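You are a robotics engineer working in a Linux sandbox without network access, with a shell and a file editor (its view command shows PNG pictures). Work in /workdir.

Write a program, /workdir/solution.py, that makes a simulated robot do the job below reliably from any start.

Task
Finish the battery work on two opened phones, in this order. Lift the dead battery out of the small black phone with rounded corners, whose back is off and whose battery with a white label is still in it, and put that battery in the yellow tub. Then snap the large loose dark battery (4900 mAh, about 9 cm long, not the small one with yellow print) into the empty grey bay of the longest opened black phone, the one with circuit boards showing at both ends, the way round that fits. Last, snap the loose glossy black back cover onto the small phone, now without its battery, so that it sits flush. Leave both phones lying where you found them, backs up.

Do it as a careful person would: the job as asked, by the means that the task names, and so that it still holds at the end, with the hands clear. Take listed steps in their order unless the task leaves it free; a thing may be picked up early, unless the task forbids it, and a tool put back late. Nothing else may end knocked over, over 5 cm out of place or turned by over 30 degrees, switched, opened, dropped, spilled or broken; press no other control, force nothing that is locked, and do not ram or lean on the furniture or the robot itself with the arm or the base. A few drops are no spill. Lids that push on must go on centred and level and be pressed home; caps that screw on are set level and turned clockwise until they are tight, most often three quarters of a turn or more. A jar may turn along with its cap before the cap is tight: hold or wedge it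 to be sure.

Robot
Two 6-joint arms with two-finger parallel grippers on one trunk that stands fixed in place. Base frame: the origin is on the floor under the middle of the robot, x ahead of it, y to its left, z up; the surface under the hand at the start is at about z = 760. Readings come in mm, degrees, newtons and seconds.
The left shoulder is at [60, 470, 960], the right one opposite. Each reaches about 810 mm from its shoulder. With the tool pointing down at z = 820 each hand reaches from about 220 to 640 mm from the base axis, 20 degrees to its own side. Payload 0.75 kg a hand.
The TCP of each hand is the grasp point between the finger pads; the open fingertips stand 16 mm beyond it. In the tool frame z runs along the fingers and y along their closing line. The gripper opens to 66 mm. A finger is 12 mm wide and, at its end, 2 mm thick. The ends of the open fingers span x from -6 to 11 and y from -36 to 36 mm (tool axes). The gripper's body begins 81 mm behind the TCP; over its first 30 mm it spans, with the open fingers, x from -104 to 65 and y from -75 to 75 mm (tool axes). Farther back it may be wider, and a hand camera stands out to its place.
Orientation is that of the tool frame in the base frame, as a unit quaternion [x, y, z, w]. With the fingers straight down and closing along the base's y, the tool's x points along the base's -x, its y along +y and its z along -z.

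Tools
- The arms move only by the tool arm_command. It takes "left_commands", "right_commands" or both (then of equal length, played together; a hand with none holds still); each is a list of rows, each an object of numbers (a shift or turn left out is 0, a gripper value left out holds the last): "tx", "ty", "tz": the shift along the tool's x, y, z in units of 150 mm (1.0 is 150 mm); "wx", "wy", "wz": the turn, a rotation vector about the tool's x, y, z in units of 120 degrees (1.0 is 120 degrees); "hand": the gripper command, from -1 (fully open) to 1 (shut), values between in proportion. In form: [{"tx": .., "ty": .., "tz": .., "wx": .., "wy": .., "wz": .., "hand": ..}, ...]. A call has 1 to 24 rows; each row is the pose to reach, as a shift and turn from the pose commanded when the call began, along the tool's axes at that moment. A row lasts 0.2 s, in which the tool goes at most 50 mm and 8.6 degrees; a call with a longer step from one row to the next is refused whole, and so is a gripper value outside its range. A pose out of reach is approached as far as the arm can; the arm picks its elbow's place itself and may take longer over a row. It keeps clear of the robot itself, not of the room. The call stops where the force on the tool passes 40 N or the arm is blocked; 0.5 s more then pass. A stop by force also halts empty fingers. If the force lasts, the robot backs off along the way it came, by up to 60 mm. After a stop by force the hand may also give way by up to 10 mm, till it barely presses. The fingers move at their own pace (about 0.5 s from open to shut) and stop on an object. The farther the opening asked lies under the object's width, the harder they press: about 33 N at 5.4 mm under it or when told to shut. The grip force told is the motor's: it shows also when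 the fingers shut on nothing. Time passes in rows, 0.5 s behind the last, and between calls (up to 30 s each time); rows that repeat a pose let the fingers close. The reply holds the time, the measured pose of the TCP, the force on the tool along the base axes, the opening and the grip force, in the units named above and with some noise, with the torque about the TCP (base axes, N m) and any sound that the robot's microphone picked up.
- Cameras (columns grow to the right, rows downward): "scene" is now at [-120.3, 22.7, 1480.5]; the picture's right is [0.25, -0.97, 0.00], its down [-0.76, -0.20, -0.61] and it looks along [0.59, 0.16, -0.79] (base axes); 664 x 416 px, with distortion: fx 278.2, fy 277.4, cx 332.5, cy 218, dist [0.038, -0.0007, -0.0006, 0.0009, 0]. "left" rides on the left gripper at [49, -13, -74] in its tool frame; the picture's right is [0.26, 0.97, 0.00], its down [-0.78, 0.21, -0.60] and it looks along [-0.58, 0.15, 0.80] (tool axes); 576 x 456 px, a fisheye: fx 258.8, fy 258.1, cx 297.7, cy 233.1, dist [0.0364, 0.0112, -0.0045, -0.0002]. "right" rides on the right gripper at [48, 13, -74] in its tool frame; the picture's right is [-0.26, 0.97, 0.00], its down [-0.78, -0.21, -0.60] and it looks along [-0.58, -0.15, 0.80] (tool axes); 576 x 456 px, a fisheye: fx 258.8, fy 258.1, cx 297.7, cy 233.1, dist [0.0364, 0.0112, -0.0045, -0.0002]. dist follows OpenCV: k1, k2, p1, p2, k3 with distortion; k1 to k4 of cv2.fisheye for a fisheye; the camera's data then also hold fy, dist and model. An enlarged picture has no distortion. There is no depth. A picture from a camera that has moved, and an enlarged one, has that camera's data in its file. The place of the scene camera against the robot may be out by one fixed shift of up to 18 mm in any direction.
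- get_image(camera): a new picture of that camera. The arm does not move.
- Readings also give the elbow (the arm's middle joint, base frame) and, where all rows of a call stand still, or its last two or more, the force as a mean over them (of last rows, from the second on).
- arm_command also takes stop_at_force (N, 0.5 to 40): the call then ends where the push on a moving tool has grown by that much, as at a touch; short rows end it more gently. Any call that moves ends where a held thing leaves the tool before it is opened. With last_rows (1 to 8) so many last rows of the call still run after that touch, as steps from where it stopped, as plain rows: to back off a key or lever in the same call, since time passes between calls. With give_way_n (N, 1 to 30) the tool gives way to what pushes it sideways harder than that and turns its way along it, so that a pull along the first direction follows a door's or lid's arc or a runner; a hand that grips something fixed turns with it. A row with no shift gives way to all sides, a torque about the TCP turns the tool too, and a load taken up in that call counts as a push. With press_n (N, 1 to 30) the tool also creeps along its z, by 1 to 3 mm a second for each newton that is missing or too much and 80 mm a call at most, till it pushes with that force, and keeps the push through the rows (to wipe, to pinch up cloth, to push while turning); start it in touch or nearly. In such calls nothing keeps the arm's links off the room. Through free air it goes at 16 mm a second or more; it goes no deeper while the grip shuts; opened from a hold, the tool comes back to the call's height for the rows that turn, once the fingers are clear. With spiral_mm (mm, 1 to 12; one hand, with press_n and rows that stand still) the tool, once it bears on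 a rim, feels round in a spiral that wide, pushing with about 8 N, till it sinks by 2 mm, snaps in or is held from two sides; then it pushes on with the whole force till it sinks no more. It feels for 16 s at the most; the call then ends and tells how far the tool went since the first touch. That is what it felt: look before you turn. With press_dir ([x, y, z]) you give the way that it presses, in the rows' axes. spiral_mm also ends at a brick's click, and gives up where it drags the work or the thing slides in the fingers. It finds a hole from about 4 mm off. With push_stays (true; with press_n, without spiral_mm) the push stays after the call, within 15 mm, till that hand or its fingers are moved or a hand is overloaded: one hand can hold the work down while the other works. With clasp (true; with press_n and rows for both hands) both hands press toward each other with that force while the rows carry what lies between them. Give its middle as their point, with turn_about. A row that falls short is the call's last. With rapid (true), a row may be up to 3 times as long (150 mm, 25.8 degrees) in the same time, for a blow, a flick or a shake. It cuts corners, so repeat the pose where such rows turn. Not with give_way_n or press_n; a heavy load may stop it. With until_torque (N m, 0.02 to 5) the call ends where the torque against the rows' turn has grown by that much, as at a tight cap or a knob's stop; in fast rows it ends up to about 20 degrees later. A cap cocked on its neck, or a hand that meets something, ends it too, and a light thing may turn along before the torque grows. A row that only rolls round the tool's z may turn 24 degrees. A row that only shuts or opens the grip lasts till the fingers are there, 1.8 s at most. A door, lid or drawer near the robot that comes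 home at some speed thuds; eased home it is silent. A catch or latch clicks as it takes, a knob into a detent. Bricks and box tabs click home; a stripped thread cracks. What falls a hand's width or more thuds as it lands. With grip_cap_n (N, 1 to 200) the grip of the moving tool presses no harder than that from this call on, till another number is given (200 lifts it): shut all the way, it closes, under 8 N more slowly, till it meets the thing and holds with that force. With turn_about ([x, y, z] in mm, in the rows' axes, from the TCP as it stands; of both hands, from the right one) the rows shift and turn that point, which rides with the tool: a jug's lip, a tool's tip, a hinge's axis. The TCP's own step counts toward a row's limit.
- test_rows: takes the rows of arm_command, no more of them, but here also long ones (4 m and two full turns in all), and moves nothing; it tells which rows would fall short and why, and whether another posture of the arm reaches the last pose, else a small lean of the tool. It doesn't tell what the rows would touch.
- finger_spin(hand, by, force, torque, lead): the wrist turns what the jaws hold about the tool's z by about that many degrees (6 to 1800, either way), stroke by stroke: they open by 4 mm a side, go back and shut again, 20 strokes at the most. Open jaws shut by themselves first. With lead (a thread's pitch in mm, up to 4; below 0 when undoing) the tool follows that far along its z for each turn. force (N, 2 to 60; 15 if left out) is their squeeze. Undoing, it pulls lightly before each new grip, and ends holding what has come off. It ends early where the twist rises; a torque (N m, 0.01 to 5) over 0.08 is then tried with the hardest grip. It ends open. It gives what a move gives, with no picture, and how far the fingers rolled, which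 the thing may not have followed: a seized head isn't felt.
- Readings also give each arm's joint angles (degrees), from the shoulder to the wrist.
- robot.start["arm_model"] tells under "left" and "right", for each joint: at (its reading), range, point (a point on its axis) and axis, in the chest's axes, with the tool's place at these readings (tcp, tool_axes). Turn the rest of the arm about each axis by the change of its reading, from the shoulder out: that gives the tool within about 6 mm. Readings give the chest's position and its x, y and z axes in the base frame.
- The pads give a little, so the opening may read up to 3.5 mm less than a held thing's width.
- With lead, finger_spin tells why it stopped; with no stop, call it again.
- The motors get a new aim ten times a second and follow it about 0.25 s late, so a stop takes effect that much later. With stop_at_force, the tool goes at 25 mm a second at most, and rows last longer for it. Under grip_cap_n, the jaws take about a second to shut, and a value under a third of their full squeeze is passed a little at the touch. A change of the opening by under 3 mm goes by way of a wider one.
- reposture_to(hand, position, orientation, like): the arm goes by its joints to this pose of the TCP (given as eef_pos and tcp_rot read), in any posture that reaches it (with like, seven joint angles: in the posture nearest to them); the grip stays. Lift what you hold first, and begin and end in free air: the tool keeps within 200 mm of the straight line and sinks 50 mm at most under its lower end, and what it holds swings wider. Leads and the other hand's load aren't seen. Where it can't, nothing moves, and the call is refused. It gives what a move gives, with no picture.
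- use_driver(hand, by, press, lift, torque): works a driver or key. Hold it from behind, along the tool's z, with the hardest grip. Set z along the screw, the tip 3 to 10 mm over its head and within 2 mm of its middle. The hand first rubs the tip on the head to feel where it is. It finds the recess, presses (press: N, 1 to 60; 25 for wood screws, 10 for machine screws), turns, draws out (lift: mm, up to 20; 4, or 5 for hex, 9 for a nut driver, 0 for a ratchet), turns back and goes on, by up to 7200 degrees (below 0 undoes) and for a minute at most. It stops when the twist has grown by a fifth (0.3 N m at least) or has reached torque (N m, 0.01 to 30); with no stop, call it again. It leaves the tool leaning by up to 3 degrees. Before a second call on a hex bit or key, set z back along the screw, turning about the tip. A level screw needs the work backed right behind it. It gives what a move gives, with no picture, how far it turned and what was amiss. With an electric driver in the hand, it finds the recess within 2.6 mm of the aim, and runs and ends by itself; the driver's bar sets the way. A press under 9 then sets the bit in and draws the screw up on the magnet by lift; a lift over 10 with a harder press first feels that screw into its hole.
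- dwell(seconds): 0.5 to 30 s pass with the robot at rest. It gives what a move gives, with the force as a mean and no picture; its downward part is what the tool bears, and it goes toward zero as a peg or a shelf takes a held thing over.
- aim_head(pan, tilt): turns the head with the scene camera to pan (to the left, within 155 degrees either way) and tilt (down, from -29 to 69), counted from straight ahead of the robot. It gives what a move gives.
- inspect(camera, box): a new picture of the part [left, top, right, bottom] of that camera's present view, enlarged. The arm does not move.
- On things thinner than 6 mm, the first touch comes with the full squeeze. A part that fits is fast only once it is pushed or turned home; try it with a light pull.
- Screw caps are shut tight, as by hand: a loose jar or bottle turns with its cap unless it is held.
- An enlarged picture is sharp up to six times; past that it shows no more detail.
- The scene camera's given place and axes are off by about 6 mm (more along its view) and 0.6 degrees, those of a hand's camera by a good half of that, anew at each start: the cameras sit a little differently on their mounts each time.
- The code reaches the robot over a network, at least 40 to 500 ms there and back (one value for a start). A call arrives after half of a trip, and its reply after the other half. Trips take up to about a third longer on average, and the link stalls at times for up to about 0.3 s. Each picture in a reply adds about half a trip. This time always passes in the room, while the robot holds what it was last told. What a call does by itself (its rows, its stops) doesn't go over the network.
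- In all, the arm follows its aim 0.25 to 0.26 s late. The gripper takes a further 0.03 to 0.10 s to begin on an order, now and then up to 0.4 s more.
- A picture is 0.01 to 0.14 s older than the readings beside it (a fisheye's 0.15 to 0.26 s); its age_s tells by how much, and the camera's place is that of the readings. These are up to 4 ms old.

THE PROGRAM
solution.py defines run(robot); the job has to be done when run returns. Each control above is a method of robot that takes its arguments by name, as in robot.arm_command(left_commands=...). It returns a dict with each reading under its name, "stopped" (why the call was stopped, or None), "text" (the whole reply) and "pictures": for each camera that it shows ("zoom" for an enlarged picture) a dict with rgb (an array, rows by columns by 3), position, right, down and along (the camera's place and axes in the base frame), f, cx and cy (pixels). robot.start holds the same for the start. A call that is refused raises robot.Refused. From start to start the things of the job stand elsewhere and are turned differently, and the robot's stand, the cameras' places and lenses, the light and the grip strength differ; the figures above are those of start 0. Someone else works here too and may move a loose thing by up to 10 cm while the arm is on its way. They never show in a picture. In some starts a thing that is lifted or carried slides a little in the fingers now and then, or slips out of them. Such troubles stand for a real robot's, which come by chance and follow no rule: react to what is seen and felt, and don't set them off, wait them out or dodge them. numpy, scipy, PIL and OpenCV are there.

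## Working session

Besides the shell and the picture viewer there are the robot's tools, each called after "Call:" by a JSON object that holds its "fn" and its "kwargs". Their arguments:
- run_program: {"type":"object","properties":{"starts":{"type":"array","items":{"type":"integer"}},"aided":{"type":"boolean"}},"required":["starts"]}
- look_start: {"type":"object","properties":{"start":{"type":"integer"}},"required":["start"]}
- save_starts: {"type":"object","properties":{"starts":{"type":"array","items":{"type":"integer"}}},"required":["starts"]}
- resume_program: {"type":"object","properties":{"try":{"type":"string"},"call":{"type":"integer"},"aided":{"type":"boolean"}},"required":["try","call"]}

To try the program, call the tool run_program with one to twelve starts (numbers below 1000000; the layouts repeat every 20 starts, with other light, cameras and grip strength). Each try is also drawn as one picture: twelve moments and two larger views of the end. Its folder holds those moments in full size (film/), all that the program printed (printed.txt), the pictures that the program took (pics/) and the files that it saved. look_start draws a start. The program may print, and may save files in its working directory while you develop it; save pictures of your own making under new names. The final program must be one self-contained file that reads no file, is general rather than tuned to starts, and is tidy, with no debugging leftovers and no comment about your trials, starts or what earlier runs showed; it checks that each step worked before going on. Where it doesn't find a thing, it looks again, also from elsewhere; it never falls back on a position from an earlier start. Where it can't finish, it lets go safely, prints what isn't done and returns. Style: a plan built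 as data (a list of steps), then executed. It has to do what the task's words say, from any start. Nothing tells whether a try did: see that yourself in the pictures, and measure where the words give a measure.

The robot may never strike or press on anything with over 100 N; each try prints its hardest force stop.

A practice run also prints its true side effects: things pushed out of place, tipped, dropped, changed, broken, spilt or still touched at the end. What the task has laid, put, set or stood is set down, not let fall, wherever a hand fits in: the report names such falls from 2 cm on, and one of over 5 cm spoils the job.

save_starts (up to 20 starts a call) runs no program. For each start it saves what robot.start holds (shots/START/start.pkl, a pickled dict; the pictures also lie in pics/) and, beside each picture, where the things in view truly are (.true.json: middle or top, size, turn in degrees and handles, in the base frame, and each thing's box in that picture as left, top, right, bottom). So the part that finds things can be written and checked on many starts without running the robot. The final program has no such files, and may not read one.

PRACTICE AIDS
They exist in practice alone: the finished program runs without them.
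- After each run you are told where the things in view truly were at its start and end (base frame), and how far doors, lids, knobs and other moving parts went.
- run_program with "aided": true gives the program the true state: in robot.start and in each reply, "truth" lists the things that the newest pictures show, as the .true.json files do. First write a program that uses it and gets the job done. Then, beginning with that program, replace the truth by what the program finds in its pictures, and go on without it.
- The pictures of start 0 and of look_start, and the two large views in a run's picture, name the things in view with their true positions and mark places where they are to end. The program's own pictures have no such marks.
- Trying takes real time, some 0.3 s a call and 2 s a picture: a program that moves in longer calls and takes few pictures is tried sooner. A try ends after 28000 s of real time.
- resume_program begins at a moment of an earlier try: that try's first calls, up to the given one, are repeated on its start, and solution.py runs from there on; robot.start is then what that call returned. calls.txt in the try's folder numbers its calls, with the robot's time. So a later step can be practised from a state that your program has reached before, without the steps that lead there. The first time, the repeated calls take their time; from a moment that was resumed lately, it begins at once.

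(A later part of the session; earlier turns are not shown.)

View /workdir/v/a.png

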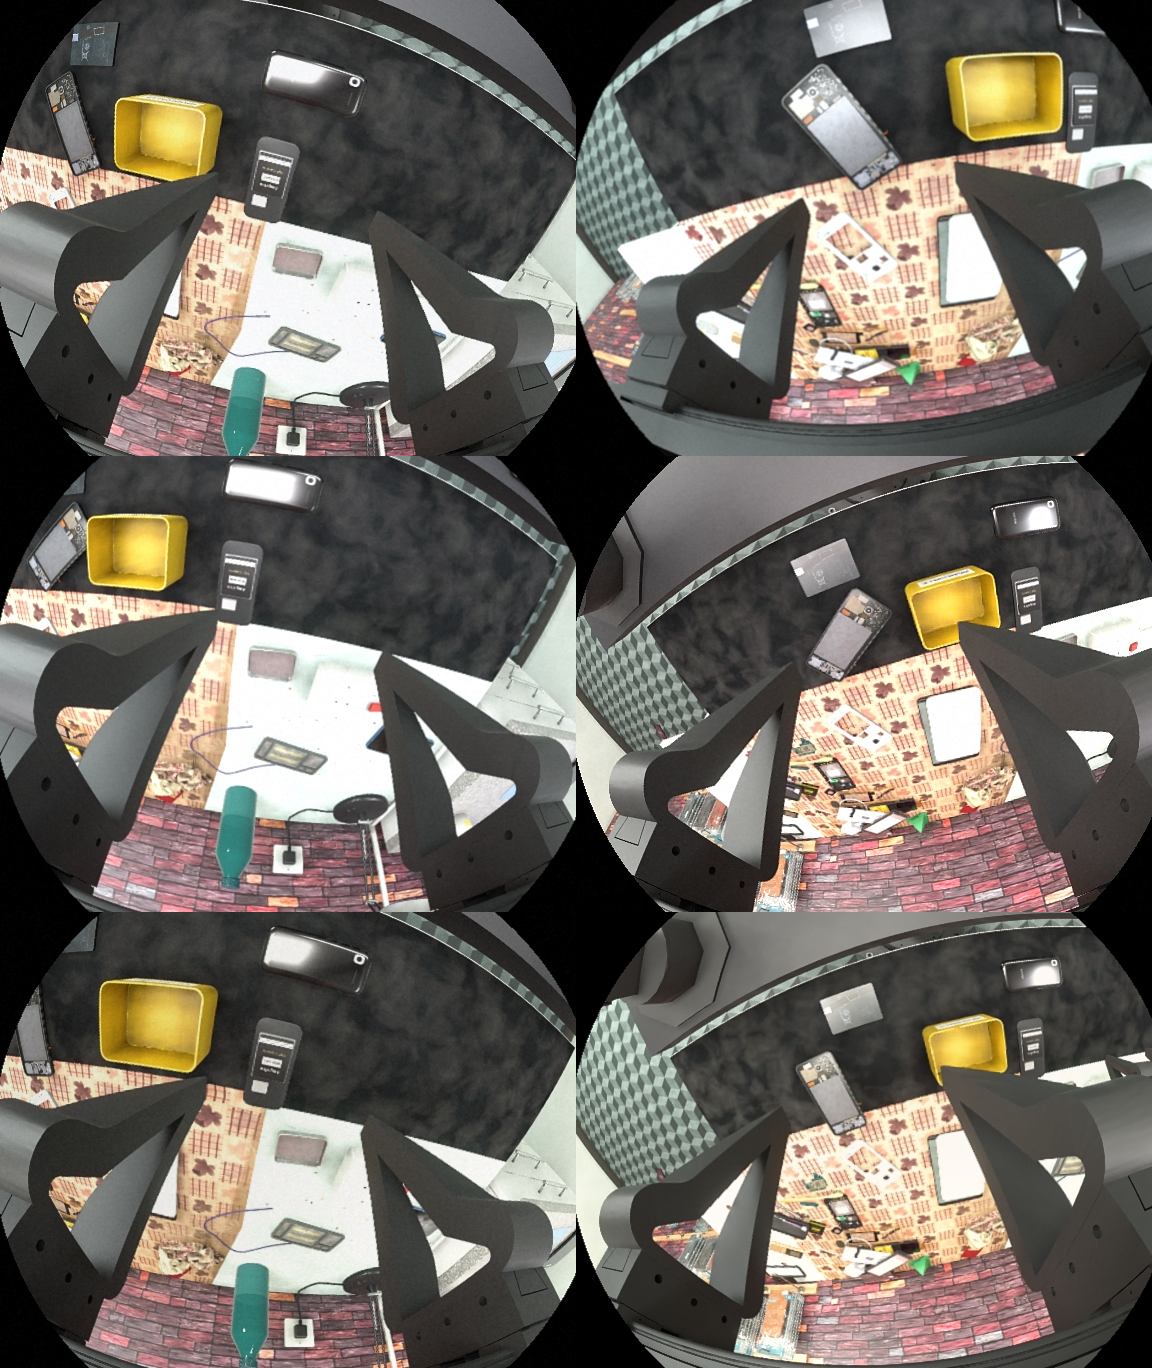

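```bash
cd /workdir; cat > lib0.py <<'E'
import numpy as np, pickle, os, time
from scipy.spatial.transform import Rotation as Rot
DOWN=np.diag([-1.,1.,-1.])
def Rz(a): return Rot.from_euler('z',a,degrees=True).as_matrix()
def Ry(a): return Rot.from_euler('y',a,degrees=True).as_matrix()
def Rx(a): return Rot.from_euler('x',a,degrees=True).as_matrix()
LOG=[]
def log(tag,r):
    LOG.append((tag,r)); return r
def dump(name='log.pkl'): pickle.dump(LOG,open(name,'wb'))
class Arm:
    def __init__(s,robot,side):
        s.robot=robot; s.side=side; s.take(robot.start); s.cp=s.p.copy(); s.cR=s.R.copy()
    def take(s,r):
        if s.side+'_eef_pos' in r:
            s.p=np.array(r[s.side+'_eef_pos'],float); s.R=Rot.from_quat(r[s.side+'_tcp_rot']).as_matrix()
            s.F=np.array(r[s.side+'_contact_force']); s.w=r[s.side+'_gripper_width']; s.r=r
    def row(s,p,R,hand=None):
        t=s.cR.T@(p-s.cp)/150; w=Rot.from_matrix(s.cR.T@R).as_rotvec(degrees=True)/120
        d=dict(zip(('tx','ty','tz','wx','wy','wz'),map(float,[*t,*w])))
        if hand is not None: d['hand']=hand
        return d
    def go(s,p,R=None,step=40,astep=8,hold=1,hand=None,tag='go',**kw):
        p=np.array(p,float); R=s.cR if R is None else R
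        rv=Rot.from_matrix(s.cR.T@R).as_rotvec(degrees=True)
        n=max(1,int(np.ceil(max(np.linalg.norm(p-s.cp)/step,np.linalg.norm(rv)/astep))))
        P=[(s.cp+(p-s.cp)*(i+1)/n,s.cR@Rot.from_rotvec(rv*(i+1)/n,degrees=True).as_matrix()) for i in range(n)]
        P+=[P[-1]]*hold
        for k in range(0,len(P),24):
            c=P[k:k+24]
            r=s.robot.arm_command(**{s.side+'_commands':[s.row(a,b,hand) for a,b in c]},**kw)
            s.cp,s.cR=c[-1]; s.take(r); r['cmd']=(s.cp.copy(),s.cR.copy()); log(tag,r)
            if r['stopped']: break
        print(tag,s.side,'cmd',s.cp.round(1),'err',(s.p-s.cp).round(1),Rot.from_matrix(s.R@s.cR.T).as_rotvec(degrees=True).round(2),'F',s.F,'w',s.w,r['stopped'],r['time_s'])
        return r
E
cat > solution.py <<'E'
import sys; sys.path.insert(0,'/workdir')
from lib0 import *
def run(robot):
    print(os.getcwd(), dir(robot))
    print(robot.start.get('truth'))
    L=Arm(robot,'left'); R=Arm(robot,'right')
    r=L.go([500,150,850],DOWN); print(r['text']); print(list(r.keys()), list(r['pictures'].keys()))
    r=log('img',robot.get_image(camera='left')); print(r['text'], list(r.keys())); print(r.get('truth'))
    r=log('zoom',robot.inspect(camera='left',box=[160,0,460,240])); print(r['text'], list(r.keys()), {a:(b if a!='rgb' else b.shape) for a,b in r['pictures']['zoom'].items()})
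    L.go([460,150,820],DOWN)
    log('zoom',robot.inspect(camera='left',box=[160,0,460,280]))
    L.go([320,170,850],Rz(-90)@DOWN)
    L.go([320,170,820],Rz(-90)@DOWN)
    log('zoom',robot.inspect(camera='left',box=[160,0,460,280]))
    L.go([320,250,950],DOWN)
    R.go([310,-150,850],Rz(90)@DOWN)
    R.go([310,-150,820],Rz(90)@DOWN)
    log('zoom',robot.inspect(camera='right',box=[120,0,420,280]))
    R.go([461,-190,850],Rz(113)@DOWN)
    log('zoom',robot.inspect(camera='right',box=[120,0,420,280]))
    R.go([461,-190,820],Rz(113)@DOWN)
    log('zoom',robot.inspect(camera='right',box=[120,0,420,280]))
    R.go([320,-250,950],DOWN)
    log('zoom',robot.inspect(camera='scene',box=[280,170,480,295]))
    log('zoom',robot.inspect(camera='scene',box=[280,185,390,255]))
    dump()
E
```

```text
(no output)
```

Call:
{"fn": "run_program", "kwargs": {"starts": [0], "aided": true}}

```text
start 0: the program ran to its end; ended at 26 s after 19 calls; force stops 0; side effects: none; picture: runs/003_start0/film.png
truly, at the start (base frame, mm): black smartphone middle [460.0, 150.0, 762.0], turned -90.0 degrees; old phone battery middle [448.0, 150.0, 766.0], turned -90.0 degrees; yellow dead cell tub middle [420.0, 10.0, 790.0], turned -90.0 degrees; opened smartphone middle [461.0, -190.0, 764.0], turned -157.0 degrees; large phone battery middle [310.0, -150.0, 762.0], turned 0.0 degrees; black back cover middle [320.0, 170.0, 763.0], turned 0.0 degrees; white phone frame middle [627.0, -219.0, 764.0], turned -63.0 degrees; steel screw tray middle [575.0, 220.0, 766.0], turned -86.0 degrees; white tablet middle [689.0, -24.0, 773.0], turned -95.0 degrees; black tablet middle [702.0, -34.0, 764.0], turned -93.0 degrees
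truly, at the end (base frame, mm): black smartphone middle [460.0, 150.0, 762.0], turned -90.0 degrees; old phone battery middle [448.0, 150.0, 766.0], turned -90.0 degrees; yellow dead cell tub middle [420.0, 10.0, 790.0], turned -90.0 degrees; opened smartphone middle [461.0, -190.0, 764.0], turned -157.0 degrees; black back cover middle [320.0, 170.0, 763.0], turned 0.0 degrees; large phone battery middle [310.0, -150.0, 762.0], turned 0.0 degrees; steel screw tray middle [575.0, 220.0, 766.0], turned -86.0 degrees; red socket switch middle [600.0, 403.0, 798.0], turned to -12.0 degrees (shut -12.0, open 12.0); white phone frame middle [627.0, -219.0, 764.0], turned -63.0 degrees; main circuit board middle [641.0, -368.0, 761.0], turned -91.0 degrees; toothbrush middle [680.0, -400.0, 768.0], turned 86.0 degrees
truly, parts that move: red socket switch turns from -12 (shut) to 12 (open) degrees: -12 at the start, -12 to -12 on the way, -12 at the end
top_z': [760.0, 766.0]}, {'name': 'large phone battery', 'centre': [310.0, -150.0, 762.0], 'size': [62.0, 88.0, 5.0], 'yaw': 0.0, 'tilt': 0, 'foot_top_z': [760.0, 764.0]}, {'name': 'white tablet', 'centre': [689.0, -24.0, 773.0], 'size': [109.0, 197.0, 10.0], 'yaw': -95.0, 'tilt': 0, 'foot_top_z': [768.0, 778.0]}, {'name': 'red socket switch', 'centre': [600.0, 403.0, 798.0], 'handles': [[600.0, 404.0, 802.0]], 'moves': 'turns', 'axis': [1.0, 0.0, 0.0], 'pivot': [600.0, 403.0, 796.0], 'now': -12.0, 'shut_open': [-12.0, 12.0]}, {'name': 'black tablet', 'centre': [702.0, -34.0, 764.0], 'size': [118.0, 219.0, 8.0], 'yaw': -93.0, 'tilt': 0, 'foot_top_z': [760.0, 768.0]}, {'name': 'purple wire', 'centre': [824.0, 156.0, 762.0], 'corners': [[901.0, 154.0, 762.0], [833.0, 276.0, 762.0], [725.0, 207.0, 762.0], [812.0, 79.0, 762.0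]], 'top_z': 762.0}, {'name': 'stripped donor phone', 'centre': [800.0, 300.0, 763.0], 'size': [72.0, 152.0, 7.0], 'yaw': -15.0, 'tilt': 0, 'foot_top_z': [760.0, 767.0]}, {'name': 'white phone frame', 'centre': [627.0, -219.0, 764.0], 'size': [69.0, 138.0, 8.0], 'yaw': -63.0, 'tilt': 0, 'foot_top_z': [760.0, 768.0]}]
1.24 times; it has an f, cx and cy of its own ['stopped', 'text', '1.24 times; it has an f, cx and cy of its own', 'truth', 'pictures'] {'position': array([449.3, 137.2, 928.1]), 'right': array([-0.2594,  0.9658, -0.0017]), 'down': array([0.7761, 0.2096, 0.5948]), 'along': array([ 0.5747,  0.153 , -0.8039]), 'f': 321.3, 'cx': 256.5, 'cy': 512.9, 'age_s': 0.208, 'rgb': (576, 576, 3)}
go left cmd [460. 150. 820.] err [ -1.    3.5 -15.5] [1.03 1.49 0.11] F [ 19.9 -13.8  -5.5] w 65.9 None 4.4
go left cmd [320. 170. 850.] err [ 0.6  0.4 -8.2] [1.13 1.13 0.65] F [ 11.5 -11.8  -4.6] w 65.9 None 8.1
go left cmd [320. 170. 820.] err [ 2.4 -3.3  6.5] [-0.81 -0.49  0.49] F [ 2.4 -2.5  6.4] w 65.9 None 9.2
go left cmd [320. 250. 950.] err [-2.4 -1.  -8.4] [ 0.8   1.03 -0.46] F [ 2.3 -3.7 -8.4] w 65.9 None 12.9
go right cmd [ 310. -150.  850.] err [-0.4  0.8 -1.3] [-0.24  0.08 -0.32] F [ 5.   8.1 -0.4] w 65.9 None 16.2
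go right cmd [ 310. -150.  820.] err [2.1 3.6 8.1] [ 0.73 -0.57 -0.16] F [1.5 2.4 6.7] w 65.9 None 17.4
go right cmd [ 461. -190.  850.] err [1.  2.4 4.5] [ 0.67 -0.03 -0.32] F [-14.5  -9.1   0.6] w 65.9 None 19.4
go right cmd [ 461. -190.  820.] err [3.5 3.9 7.3] [ 0.7  -0.19 -0.32] F [2.7 2.2 5.3] w 65.9 None 20.9
go right cmd [ 320. -250.  950.] err [ 2.2  1.2 -2.3] [-0.    0.23  0.11] F [10.7  7.8 -1.5] w 65.9 None 25.2
```

```bash
cd /workdir/runs/003_start0; ls -R . | head -100; cat calls.txt; cut -c1-700 printed.txt
```

```text
.:
calls.txt
film
film.png
log.pkl
pics
printed.txt
solution.py

./film:
00_0s.png
01_0s.png
02_8s.png
03_8s.png
04_8s.png
05_16s.png
06_16s.png
07_25s.png
08_25s.png
09_25s.png
10_26s.png
11_26s.png

./pics:
000_left.json
000_left.png
000_right.json
000_right.png
000_scene.json
000_scene.png
002_left.json
002_left.png
003_zoom.json
003_zoom.png
005_zoom.json
005_zoom.png
009_zoom.json
009_zoom.png
014_zoom.json
014_zoom.png
016_zoom.json
016_zoom.png
018_zoom.json
018_zoom.png
021_zoom.json
021_zoom.png
022_zoom.json
022_zoom.png
1 2.5 s arm_command
2 2.7 s get_image
3 3.0 s inspect
4 4.4 s arm_command
5 4.7 s inspect
6 8.1 s arm_command
7 9.2 s arm_command
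8 9.4 s inspect
9 12.9 s arm_command
10 16.2 s arm_command
11 17.4 s arm_command
12 17.6 s inspect
13 19.4 s arm_command
14 19.6 s inspect
15 20.9 s arm_command
16 21.1 s inspect
17 25.2 s arm_command
18 25.4 s inspect
19 25.7 s inspect
/workdir/runs/003_start0 ['Refused', '__class__', '__delattr__', '__dict__', '__dir__', '__doc__', '__eq__', '__firstlineno__', '__format__', '__ge__', '__getattr__', '__getattribute__', '__getstate__', '__gt__', '__hash__', '__init__', '__init_subclass__', '__le__', '__lt__', '__module__', '__ne__', '__new__', '__reduce__', '__reduce_ex__', '__repr__', '__setattr__', '__sizeof__', '__static_attributes__', '__str__', '__subclasshook__', '__weakref__', '_answer', '_n', 'start']
[{'name': 'black smartphone', 'centre': [460.0, 150.0, 762.0], 'size': [56.0, 121.0, 4.0], 'yaw': -90.0, 'tilt': 0, 'foot_top_z': [760.0, 764.0]}, {'name': 'old phone battery', 'centre': [448.0, 150.0, 766.0], 'size': [42.0, 55.0, 4.0], 'yaw': -90.0, 'tilt': 0, 'foot_top_z': [764.0, 768.0]}, {'name': 'yellow dead cell tub', 'centre': [420.0, 10.0, 790.0], 'size': [120.0, 90.0, 60.0], 'yaw': -90.0, 'tilt': 0, 'foot_top_z': [760.0, 820.0]}, {'name': 'opened smartphone', 'centre': [461.0, -190.0, 764.0], 'size': [74.0, 163.0, 8.0], 'yaw': -157.0, 'tilt': 0, 'foot_top_z': [760.0, 768.0]}, {'name': 'large phone battery', 'centre': [310.0, -150.0, 762.0], 'size': [62.0, 88.0, 5.0], 'yaw': 0.0, 'ti
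go left cmd [500. 150. 850.] err [-2.4 -0.1  4. ] [-0.11  0.11  0.34] F [-18.9  12.9   0.4] w 65.9 None 2.5
time_s: 2.5
left_eef_pos: [497.6, 149.9, 854.0]
left_tcp_rot: [-0.003, 1.0, -0.001, -0.001]
left_contact_force: [-18.9, 12.9, 0.4]
left_ft_torque: [0.16, 0.04, 0.01]
left_gripper_width: 65.9
left_finger_force: 0.0
left_joint angles: [36.1, 44.5, 0.0, 60.7, 0.2, 74.8, 36.3]
left_elbow: [264.1, 321.2, 1132.2]
right_eef_pos: [342.5, -88.6, 1004.3]
right_tcp_rot: [-0.001, 1.0, -0.005, -0.004]
right_contact_force: [5.2, 6.4, 4.7]
right_ft_torque: [-0.35, 0.09, -0.03]
right_gripper_width: 65.9
right_finger_force: 0.1
right_joint angles: [53.5, 24.2, 0.0, 66.7, 0.1, 89.8, 53.3]
right_elbow: [166.0, -326.9, 1209.1]
left joints allow a turn about the tool's z of: [210.0, -140.0]
chest position: [-0.1, -0.1, 960.0]
chest axes: [[1.0, 0.0, 0.0], [0.0, 1.0, 0.0], [0.0, 0.0, 1.0]]
head pan, tilt: [14.7, 52.1]
['stopped', 'text', 'time_s', 'left_eef_pos', 'left_tcp_rot', 'left_contact_force', 'left_ft_torque', 'left_gripper_width', 'left_finger_force', 'left_joint angles', 'left_elbow', 'right_eef_pos', 'right_tcp_rot', 'right_contact_force', 'right_ft_torque', 'right_gripper_width', 'right_finger_force', 'right_joint angles', 'right_elbow', "left joints allow a turn about the tool's z of", 'chest position', 'chest axes', 'head pan, tilt', 'truth', 'pictures', 'cmd'] []
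taken ['stopped', 'text', 'taken', 'truth', 'pictures']
[{'name': 'black smartphone', 'centre': [460.0, 150.0, 762.0], 'size': [56.0, 121.0, 4.0], 'yaw': -90.0, 'tilt': 0, 'foot_top_z': [760.0, 764.0]}, {'name': 'old phone battery', 'centre': [448.0, 150.0, 766.0], 'size': [42.0, 55.0, 4.0], 'yaw': -90.0, 'tilt': 0, 'foot_top_z': [764.0, 768.0]}, {'name': 'yellow dead cell tub', 'centre': [420.0, 10.0, 790.0], 'size': [120.0, 90.0, 60.0], 'yaw': -90.0, 'tilt': 0, 'foot_top_z': [760.0, 820.0]}, {'name': 'opened smartphone', 'centre': [461.0, -190.0, 764.0], 'size': [74.0, 163.0, 8.0], 'yaw': -157.0, 'tilt': 0, 'foot_top_z': [760.0, 768.0]}, {'name': 'steel screw tray', 'centre': [575.0, 220.0, 766.0], 'size': [75.0, 55.0, 12.0], 'yaw': -86.0, 'til
1.24 times; it has an f, cx and cy of its own ['stopped', 'text', '1.24 times; it has an f, cx and cy of its own', 'truth', 'pictures'] {'position': array([449.3, 137.2, 928.1]), 'right': array([-0.2594,  0.9658, -0.0017]), 'down': array([0.7761, 0.2096, 0.5948]), 'along': array([ 0.5747,  0.153 , -0.8039]), 'f': 321.3, 'cx': 256.5, 'cy': 512.9, 'age_s': 0.208, 'rgb': (576, 576, 3)}
go left cmd [460. 150. 820.] err [ -1.    3.5 -15.5] [1.03 1.49 0.11] F [ 19.9 -13.8  -5.5] w 65.9 None 4.4
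go left cmd [320. 170. 850.] err [ 0.6  0.4 -8.2] [1.13 1.13 0.65] F [ 11.5 -11.8  -4.6] w 65.9 None 8.1
go left cmd [320. 170. 820.] err [ 2.4 -3.3  6.5] [-0.81 -0.49  0.49] F [ 2.4 -2.5  6.4] w 65.9 None 9.2
go left cmd [320. 250. 950.] err [-2.4 -1.  -8.4] [ 0.8   1.03 -0.46] F [ 2.3 -3.7 -8.4] w 65.9 None 12.9
go right cmd [ 310. -150.  850.] err [-0.4  0.8 -1.3] [-0.24  0.08 -0.32] F [ 5.   8.1 -0.4] w 65.9 None 16.2
go right cmd [ 310. -150.  820.] err [2.1 3.6 8.1] [ 0.73 -0.57 -0.16] F [1.5 2.4 6.7] w 65.9 None 17.4
go right cmd [ 461. -190.  850.] err [1.  2.4 4.5] [ 0.67 -0.03 -0.32] F [-14.5  -9.1   0.6] w 65.9 None 19.4
go right cmd [ 461. -190.  820.] err [3.5 3.9 7.3] [ 0.7  -0.19 -0.32] F [2.7 2.2 5.3] w 65.9 None 20.9
go right cmd [ 320. -250.  950.] err [ 2.2  1.2 -2.3] [-0.    0.23  0.11] F [10.7  7.8 -1.5] w 65.9 None 25.2
```

View /workdir/runs/003_start0/film.png

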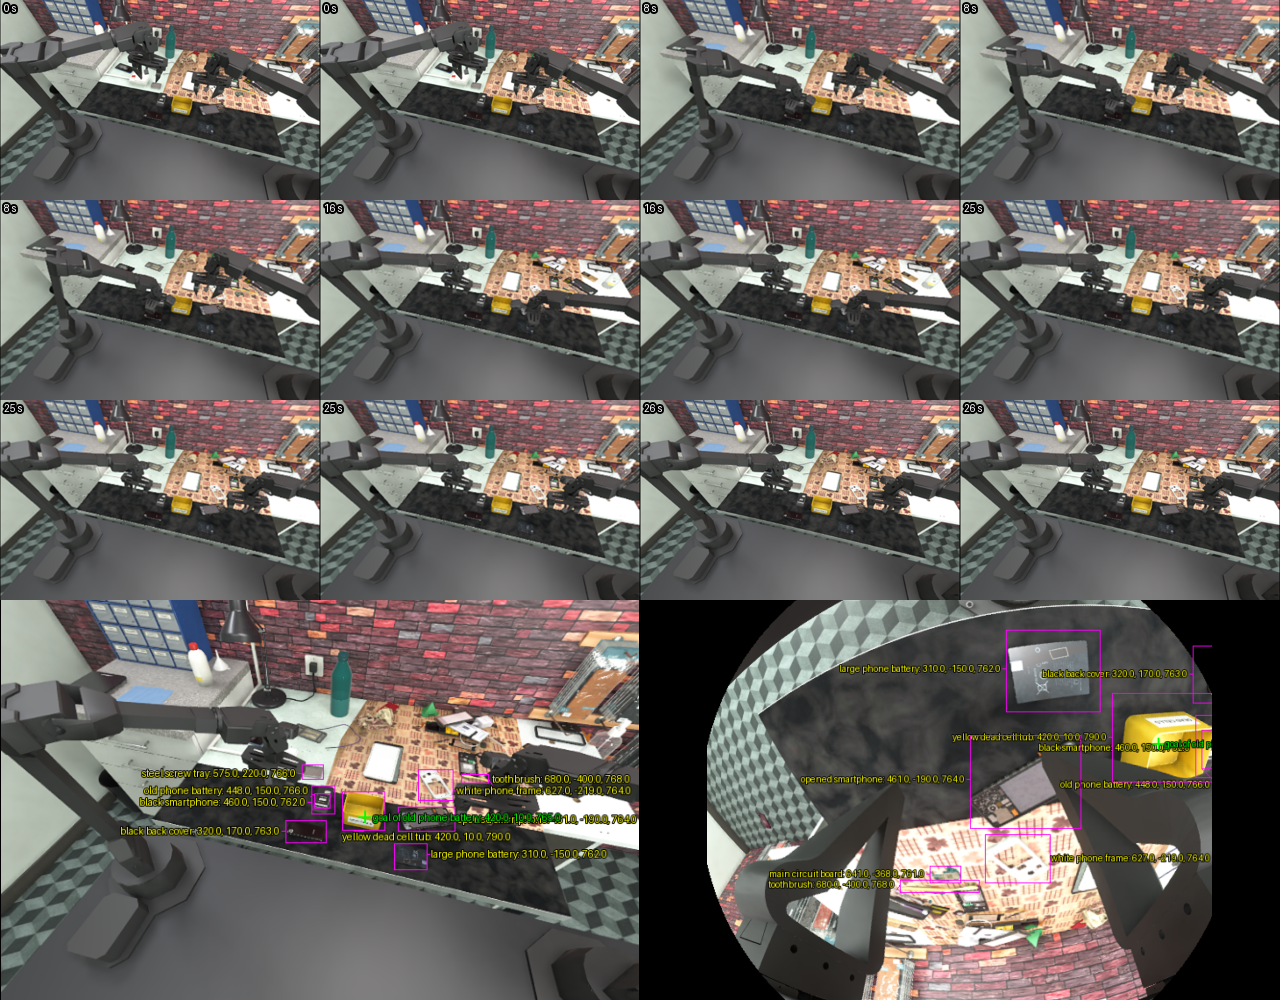

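```bash
cd /workdir; cat > mont.py <<'E'
import sys,cv2,numpy as np
def mont(ims,cols,out,w=None,labels=None):
    if w: ims=[cv2.resize(i,(w,int(i.shape[0]*w/i.shape[1])),interpolation=cv2.INTER_AREA if w<i.shape[1] else cv2.INTER_CUBIC) for i in ims]
    H=max(i.shape[0] for i in ims);W=max(i.shape[1] for i in ims)
    rows=-(-len(ims)//cols); o=np.zeros((rows*H,cols*W,3),np.uint8)
    for k,i in enumerate(ims):
        if i.ndim==2: i=np.dstack([i]*3)
        o[k//cols*H:k//cols*H+i.shape[0],k%cols*W:k%cols*W+i.shape[1]]=i
        if labels: cv2.putText(o,str(labels[k]),(k%cols*W+3,k//cols*H+14),0,0.45,(0,255,255),1)
    cv2.imwrite(out,o)
if __name__=='__main__':
    out,cols,w=sys.argv[1],int(sys.argv[2]),int(sys.argv[3])
    mont([cv2.imread(f) for f in sys.argv[4:]],cols,out,w or None,[f.split('/')[-1][:-4] for f in sys.argv[4:]])
E
python3 mont.py v/a.png 3 0 runs/003_start0/pics/0{03,05,09,14,16,18}_zoom.png; python3 mont.py v/b.png 2 0 runs/003_start0/pics/02{1,2}_zoom.png; cat runs/003_start0/pics/*zoom.json
```

```text
{"position": [449.3, 137.2, 928.1], "right": [-0.2594, 0.9658, -0.0017], "down": [0.7761, 0.2096, 0.5948], "along": [0.5747, 0.153, -0.8039], "f": 321.3, "cx": 256.5, "cy": 512.9, "age_s": 0.208}{"position": [411.6, 139.6, 879.2], "right": [-0.257, 0.9661, 0.0238], "down": [0.7911, 0.1961, 0.5794], "along": [0.555, 0.1677, -0.8147], "f": 321.3, "cx": 256.5, "cy": 484.3, "age_s": 0.215}{"position": [308.1, 216.6, 899.6], "right": [0.965, 0.2622, 0.0041], "down": [0.2054, -0.7659, 0.6093], "along": [0.1629, -0.5872, -0.7929], "f": 321.3, "cx": 256.5, "cy": 484.3, "age_s": 0.204}{"position": [298.7, -196.1, 900.9], "right": [-0.9652, 0.2612, -0.0062], "down": [0.2037, 0.7676, 0.6077], "along": [0.1636, 0.5854, -0.7941], "f": 316.0, "cx": 357.8, "cy":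 489.6, "age_s": 0.194}{"position": [469.5, -238.9, 927.8], "right": [-0.9907, -0.1358, -0.0015], "down": [-0.109, 0.7884, 0.6055], "along": [-0.0811, 0.6001, -0.7958], "f": 316.0, "cx": 357.8, "cy": 489.6, "age_s": 0.225}{"position": [472.0, -237.4, 900.2], "right": [-0.9907, -0.136, -0.0044], "down": [-0.1107, 0.7872, 0.6067], "along": [-0.0791, 0.6016, -0.7949], "f": 316.0, "cx": 357.8, "cy": 489.6, "age_s": 0.208}{"position": [-120.3, 22.7, 1480.5], "right": [0.2538, -0.9673, 0.0], "down": [-0.7634, -0.2003, -0.6141], "along": [0.594, 0.1558, -0.7892], "f": 923.5, "cx": 177.0, "cy": 159.3, "age_s": 0.096}{"position": [-120.3, 22.7, 1480.5], "right": [0.2538, -0.9673, 0.0], "down": [-0.7634, -0.2003, -0.6141], "along": [0.594, 0.1558, -0.7892], "f": 1645.3, "cx": 317.3, "cy": 195.7, "age_s": 0.093}
```

View /workdir/v/a.png

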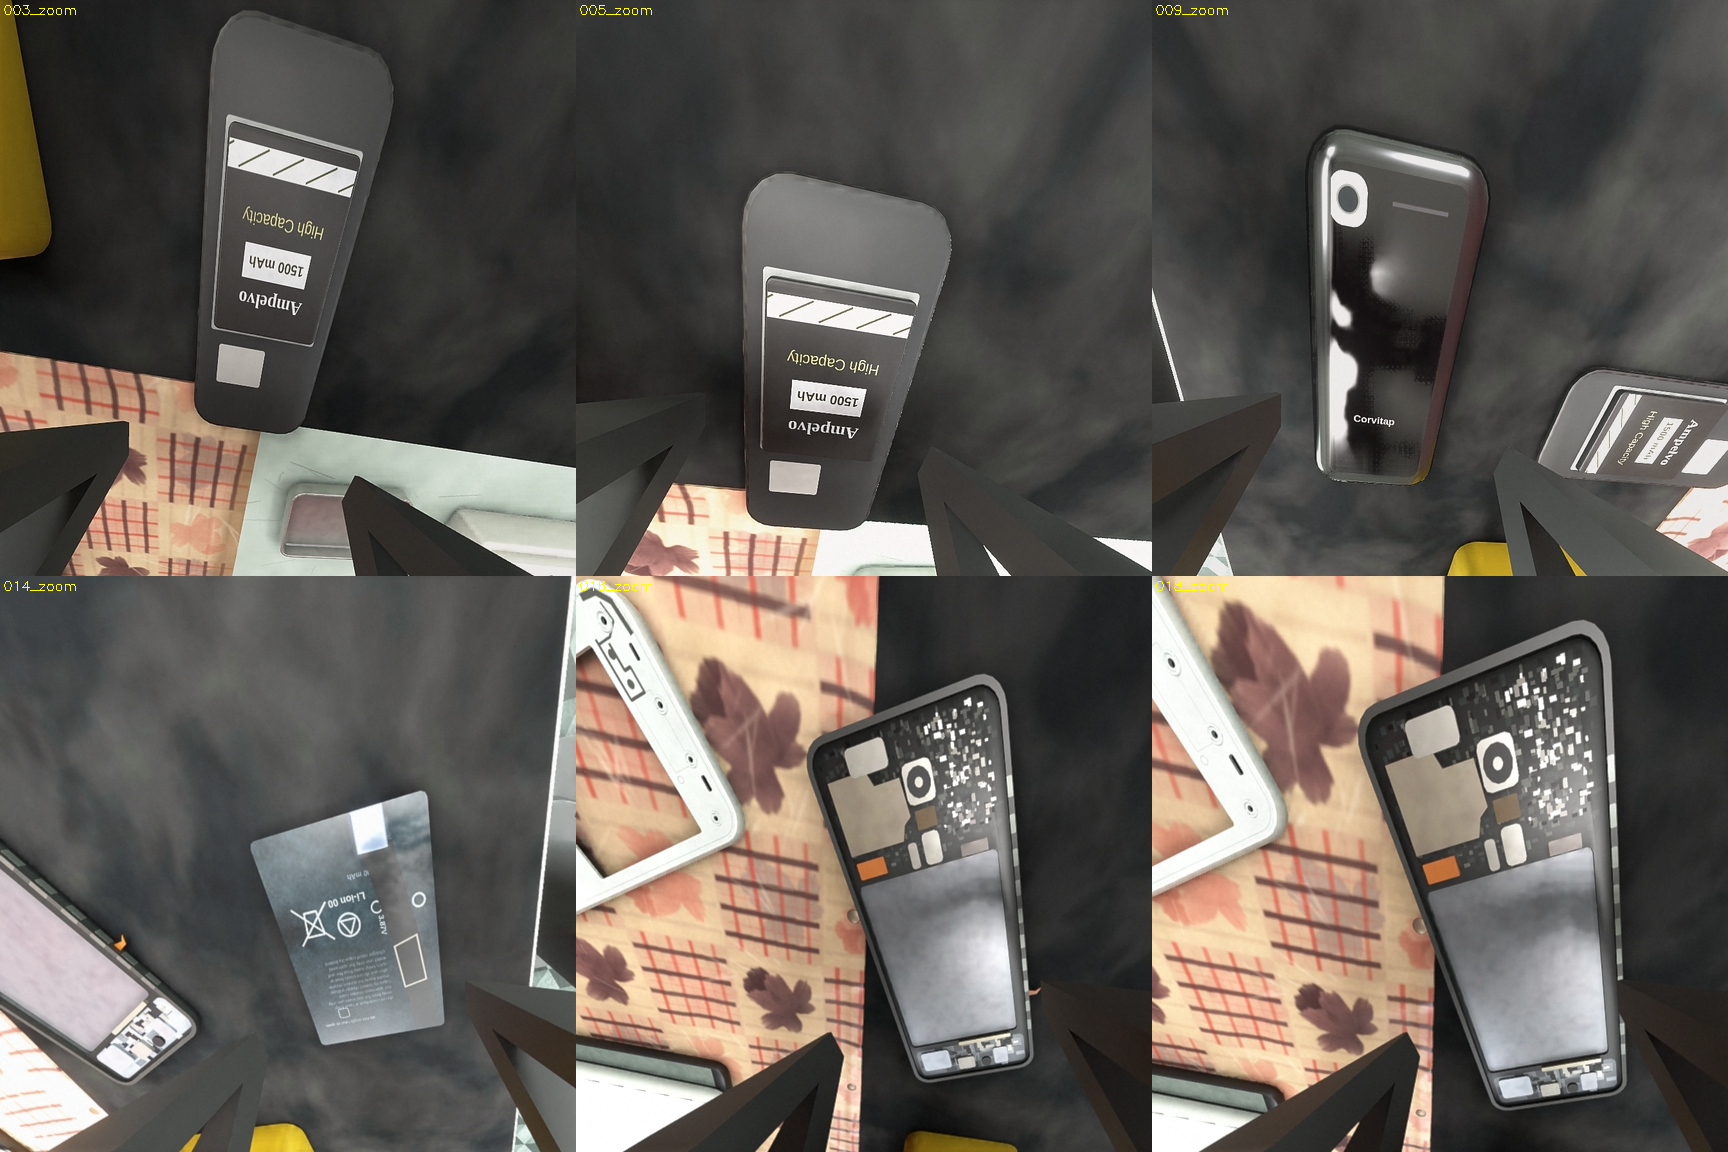

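View /workdir/v/b.png

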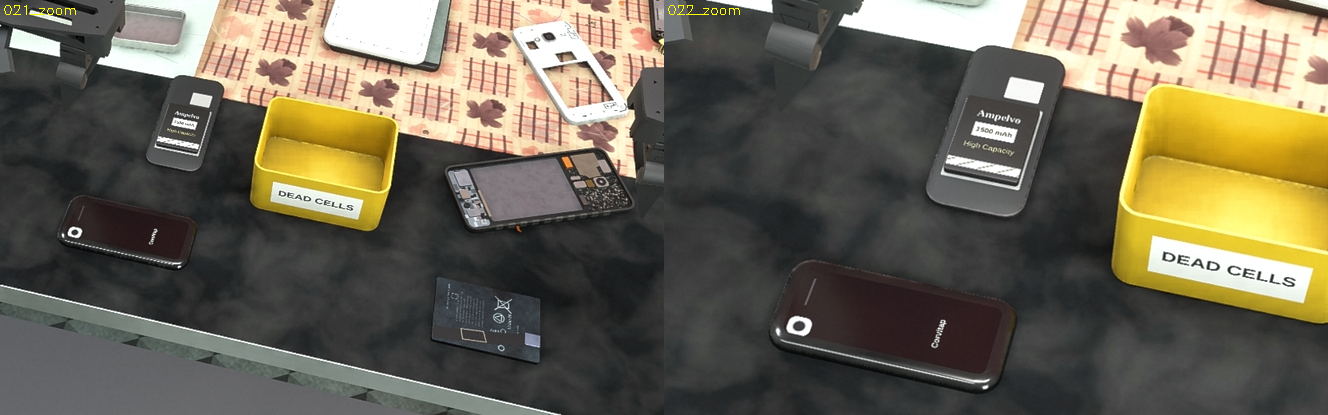

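```bash
cd /workdir; cat >> lib0.py <<'E'
class Kin:
    def __init__(s,start,side):
        m=start['arm_model'][side]; s.idx=[0,1,3,4,5,6]
        s.q0=np.array(m['at'])[s.idx]; s.pt=np.array(m['point'])[s.idx]; a=np.array(m['axis'])[s.idx]; s.ax=a/np.linalg.norm(a,axis=1)[:,None]
        s.tcp=np.array(m['tcp']); s.R0=Rot.from_matrix(np.array(m['tool_axes']).T).as_matrix(); s.base=np.array([0,0,960.])
    def fk(s,q,jac=False):
        R=np.eye(3);t=s.base.copy();A=[];P=[]
        for a,p,d in zip(s.ax,s.pt,np.radians(q-s.q0)):
            A.append(R@a);P.append(R@p+t)
            Ri=Rot.from_rotvec(a*d).as_matrix(); t=t+R@(p-Ri@p); R=R@Ri
        x=R@s.tcp+t
        if jac: return x,R@s.R0,np.vstack([np.cross(A,x-np.array(P)).T*np.pi/180,np.array(A).T])
        return x,R@s.R0
    def ik(s,p,R,q):
        q=np.array(q,float)
        for i in range(30):
            x,Q,J=s.fk(q,True); e=np.r_[p-x,Rot.from_matrix(R@Q.T).as_rotvec(degrees=True)]
            d=np.linalg.solve(J,e); q+=d*min(1,20/np.abs(d).max()) if np.abs(d).max()>0 else 0
            if np.abs(e).max()<1e-4: break
        return q
E
cat > an1.py <<'E'
from lib0 import *
np.set_printoptions(precision=2,suppress=True,linewidth=200)
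st=pickle.load(open('shots/0/start.pkl','rb'))
L=pickle.load(open('runs/003_start0/log.pkl','rb'))
K={s:Kin(st,s) for s in('left','right')}
for s in K: print(K[s].R0, Rot.from_quat(st[s+'_tcp_rot']).as_matrix()*100)
i=0
for tag,r in L:
    if tag!='go':continue
    s='left' if i<5 else 'right'; i+=1;k=K[s]
    q=np.array(r[s+'_joint angles'])[k.idx]; x,R=k.fk(q)
    Rr=Rot.from_quat(r[s+'_tcp_rot']).as_matrix()
    print(s,q,x-r[s+'_eef_pos'],Rot.from_matrix(R@Rr.T).as_rotvec(degrees=True),'lag',k.ik(*r['cmd'],q)-q)
E
python3 an1.py
```

```text
[[-1.    0.   -0.01]
 [ 0.    1.    0.01]
 [ 0.01  0.01 -1.  ]] [[-100.     0.2   -0.6]
 [   0.2  100.     0.8]
 [   0.6    0.8 -100. ]]
[[-1.   -0.   -0.01]
 [-0.    1.   -0.01]
 [ 0.01 -0.01 -1.  ]] [[-100.     -0.2    -0.8 ]
 [  -0.2    99.99   -1.  ]
 [   0.8    -1.    -99.99]]
left [36.1 44.5 60.7  0.2 74.8 36.3] [ 0.26  0.05 -0.17] [-0.05 -0.05 -0.04] lag [-0.07  0.69 -0.54 -0.18 -0.11 -0.33]
left [38.4 42.8 74.   0.2 65.  38.4] [-0.35 -0.19  0.23] [-0.06 -0.02  0.02] lag [ 0.26 -1.99  0.52 -0.17 -0.29  0.2 ]
left [ 48.9  20.6 105.9   0.1  55.1 -40.5] [ 0.18  0.2  -0.09] [-0.03 -0.03  0.06] lag [ 0.2  -1.76  0.93 -0.14 -0.73 -0.42]
left [ 49.1  21.7 107.8   0.1  49.6 -40.6] [-0.03 -0.02 -0.36] [ 0.03 -0.04 -0.07] lag [ 0.    0.63  0.44 -0.14 -0.13 -0.32]
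left [ 40.6   1.5 111.4   0.   68.3  40.1] [0.32 0.03 0.26] [-0.03 -0.17  0.01] lag [-0.37 -1.13 -0.29  0.03  0.27  0.07]
right [ 52.2  20.6 104.3  -0.1  55.4 -37.6] [-0.3   0.2  -0.24] [-0.    0.04  0.13] lag [-0.19 -0.36  0.24  0.07 -0.14 -0.43]
right [ 52.1  22.8 105.4  -0.1  50.9 -37.6] [ 0.05 -0.06  0.12] [-0.02 -0.04 -0.13] lag [-0.09  0.84  0.55  0.07 -0.45 -0.42]
right [ 34.9  33.6  80.4   0.5  65.5 -78.1] [0.16 0.2  0.66] [ 0.03 -0.1   0.06] lag [ 0.03  0.3   0.53 -0.55 -0.33 -0.  ]
right [ 34.9  36.5  81.    0.5  61.9 -78.2] [0.23 0.43 0.17] [ 0.04 -0.04  0.13] lag [ 0.03  0.1   1.42 -0.55 -0.92  0.1 ]
right [ 40.    1.1 110.7   0.2  68.3  39.8] [ 0.62  0.1  -0.08] [ 0.08 -0.08 -0.04] lag [ 0.23 -0.73  0.41 -0.17  0.26  0.37]
```

```bash
cd /workdir; cat > solution.py <<'E'
import sys; sys.path.insert(0,'/workdir')
from lib0 import *
import io,contextlib
def run(robot):
  t0=time.time()
  with contextlib.redirect_stdout(io.StringIO()):
    L=Arm(robot,'left'); R=Arm(robot,'right')
    L.go([520,200,900],DOWN)
    for h in (-1,0,1):
        L.go(L.cp,hand=h,hold=5,tag='hand')
        log('fing',robot.inspect(camera='left',box=[180,110,420,350]))
        if h==-1:
            log('fing',robot.inspect(camera='left',box=[165,130,265,230]))
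            log('fing',robot.inspect(camera='left',box=[325,170,425,270]))
        else:
            log('fing',robot.inspect(camera='left',box=[235,140,355,260]))
    L.go([460,150,830],DOWN,hand=-1,step=10)
    p=L.cp.copy()
    for ax,n,st in ((2,12,1.5),(0,8,1.),(1,8,1.)):
        for sg in (-1,1,1,-1)[:2 if ax==2 else 3]:
            for i in range(n):
                p[ax]+=sg*st
                L.go(p,hold=0,tag='step')
                log('zoom',robot.inspect(camera='left',box=[160,0,460,280]))
    for i in range(3):
        log('dwell',robot.dwell(seconds=3))
    dump()
  print(time.time()-t0)
E
```

```text
(no output)
```

Call:
{"fn": "run_program", "kwargs": {"starts": [0], "aided": true}}

```text
start 0: the program ran to its end; ended at 117 s after 159 calls; force stops 0; side effects: none; picture: runs/004_start0/film.png
truly, at the start (base frame, mm): black smartphone middle [460.0, 150.0, 762.0], turned -90.0 degrees; old phone battery middle [448.0, 150.0, 766.0], turned -90.0 degrees; yellow dead cell tub middle [420.0, 10.0, 790.0], turned -90.0 degrees; opened smartphone middle [461.0, -190.0, 764.0], turned -157.0 degrees; large phone battery middle [310.0, -150.0, 762.0], turned 0.0 degrees; black back cover middle [320.0, 170.0, 763.0], turned 0.0 degrees; white phone frame middle [627.0, -219.0, 764.0], turned -63.0 degrees; steel screw tray middle [575.0, 220.0, 766.0], turned -86.0 degrees; white tablet middle [689.0, -24.0, 773.0], turned -95.0 degrees; black tablet middle [702.0, -34.0, 764.0], turned -93.0 degrees
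truly, at the end (base frame, mm): black smartphone middle [460.0, 150.0, 762.0], turned -90.0 degrees; old phone battery middle [448.0, 150.0, 766.0], turned -90.0 degrees; yellow dead cell tub middle [420.0, 10.0, 790.0], turned -90.0 degrees; opened smartphone middle [461.0, -190.0, 764.0], turned -157.0 degrees; steel screw tray middle [575.0, 220.0, 766.0], turned -86.0 degrees; black back cover middle [320.0, 170.0, 763.0], turned 0.0 degrees; large phone battery middle [310.0, -150.0, 762.0], turned 0.0 degrees; red socket switch middle [600.0, 403.0, 798.0], turned to -12.0 degrees (shut -12.0, open 12.0); white tablet middle [689.0, -24.0, 773.0], turned -95.0 degrees; black tablet middle [702.0, -34.0, 764.0], turned -93.0 degrees; purple wire middle [824.0, 156.0, 762.0]; stripped donor phone middle [800.0, 300.0, 763.0], turned -15.0 degrees; white phone frame middle [627.0, -219.0, 764.0], turned -63.0 degrees
truly, parts that move: red socket switch turns from -12 (shut) to 12 (open) degrees: -12 at the start, -12 to -12 on the way, -12 at the end
151.30312967300415
```

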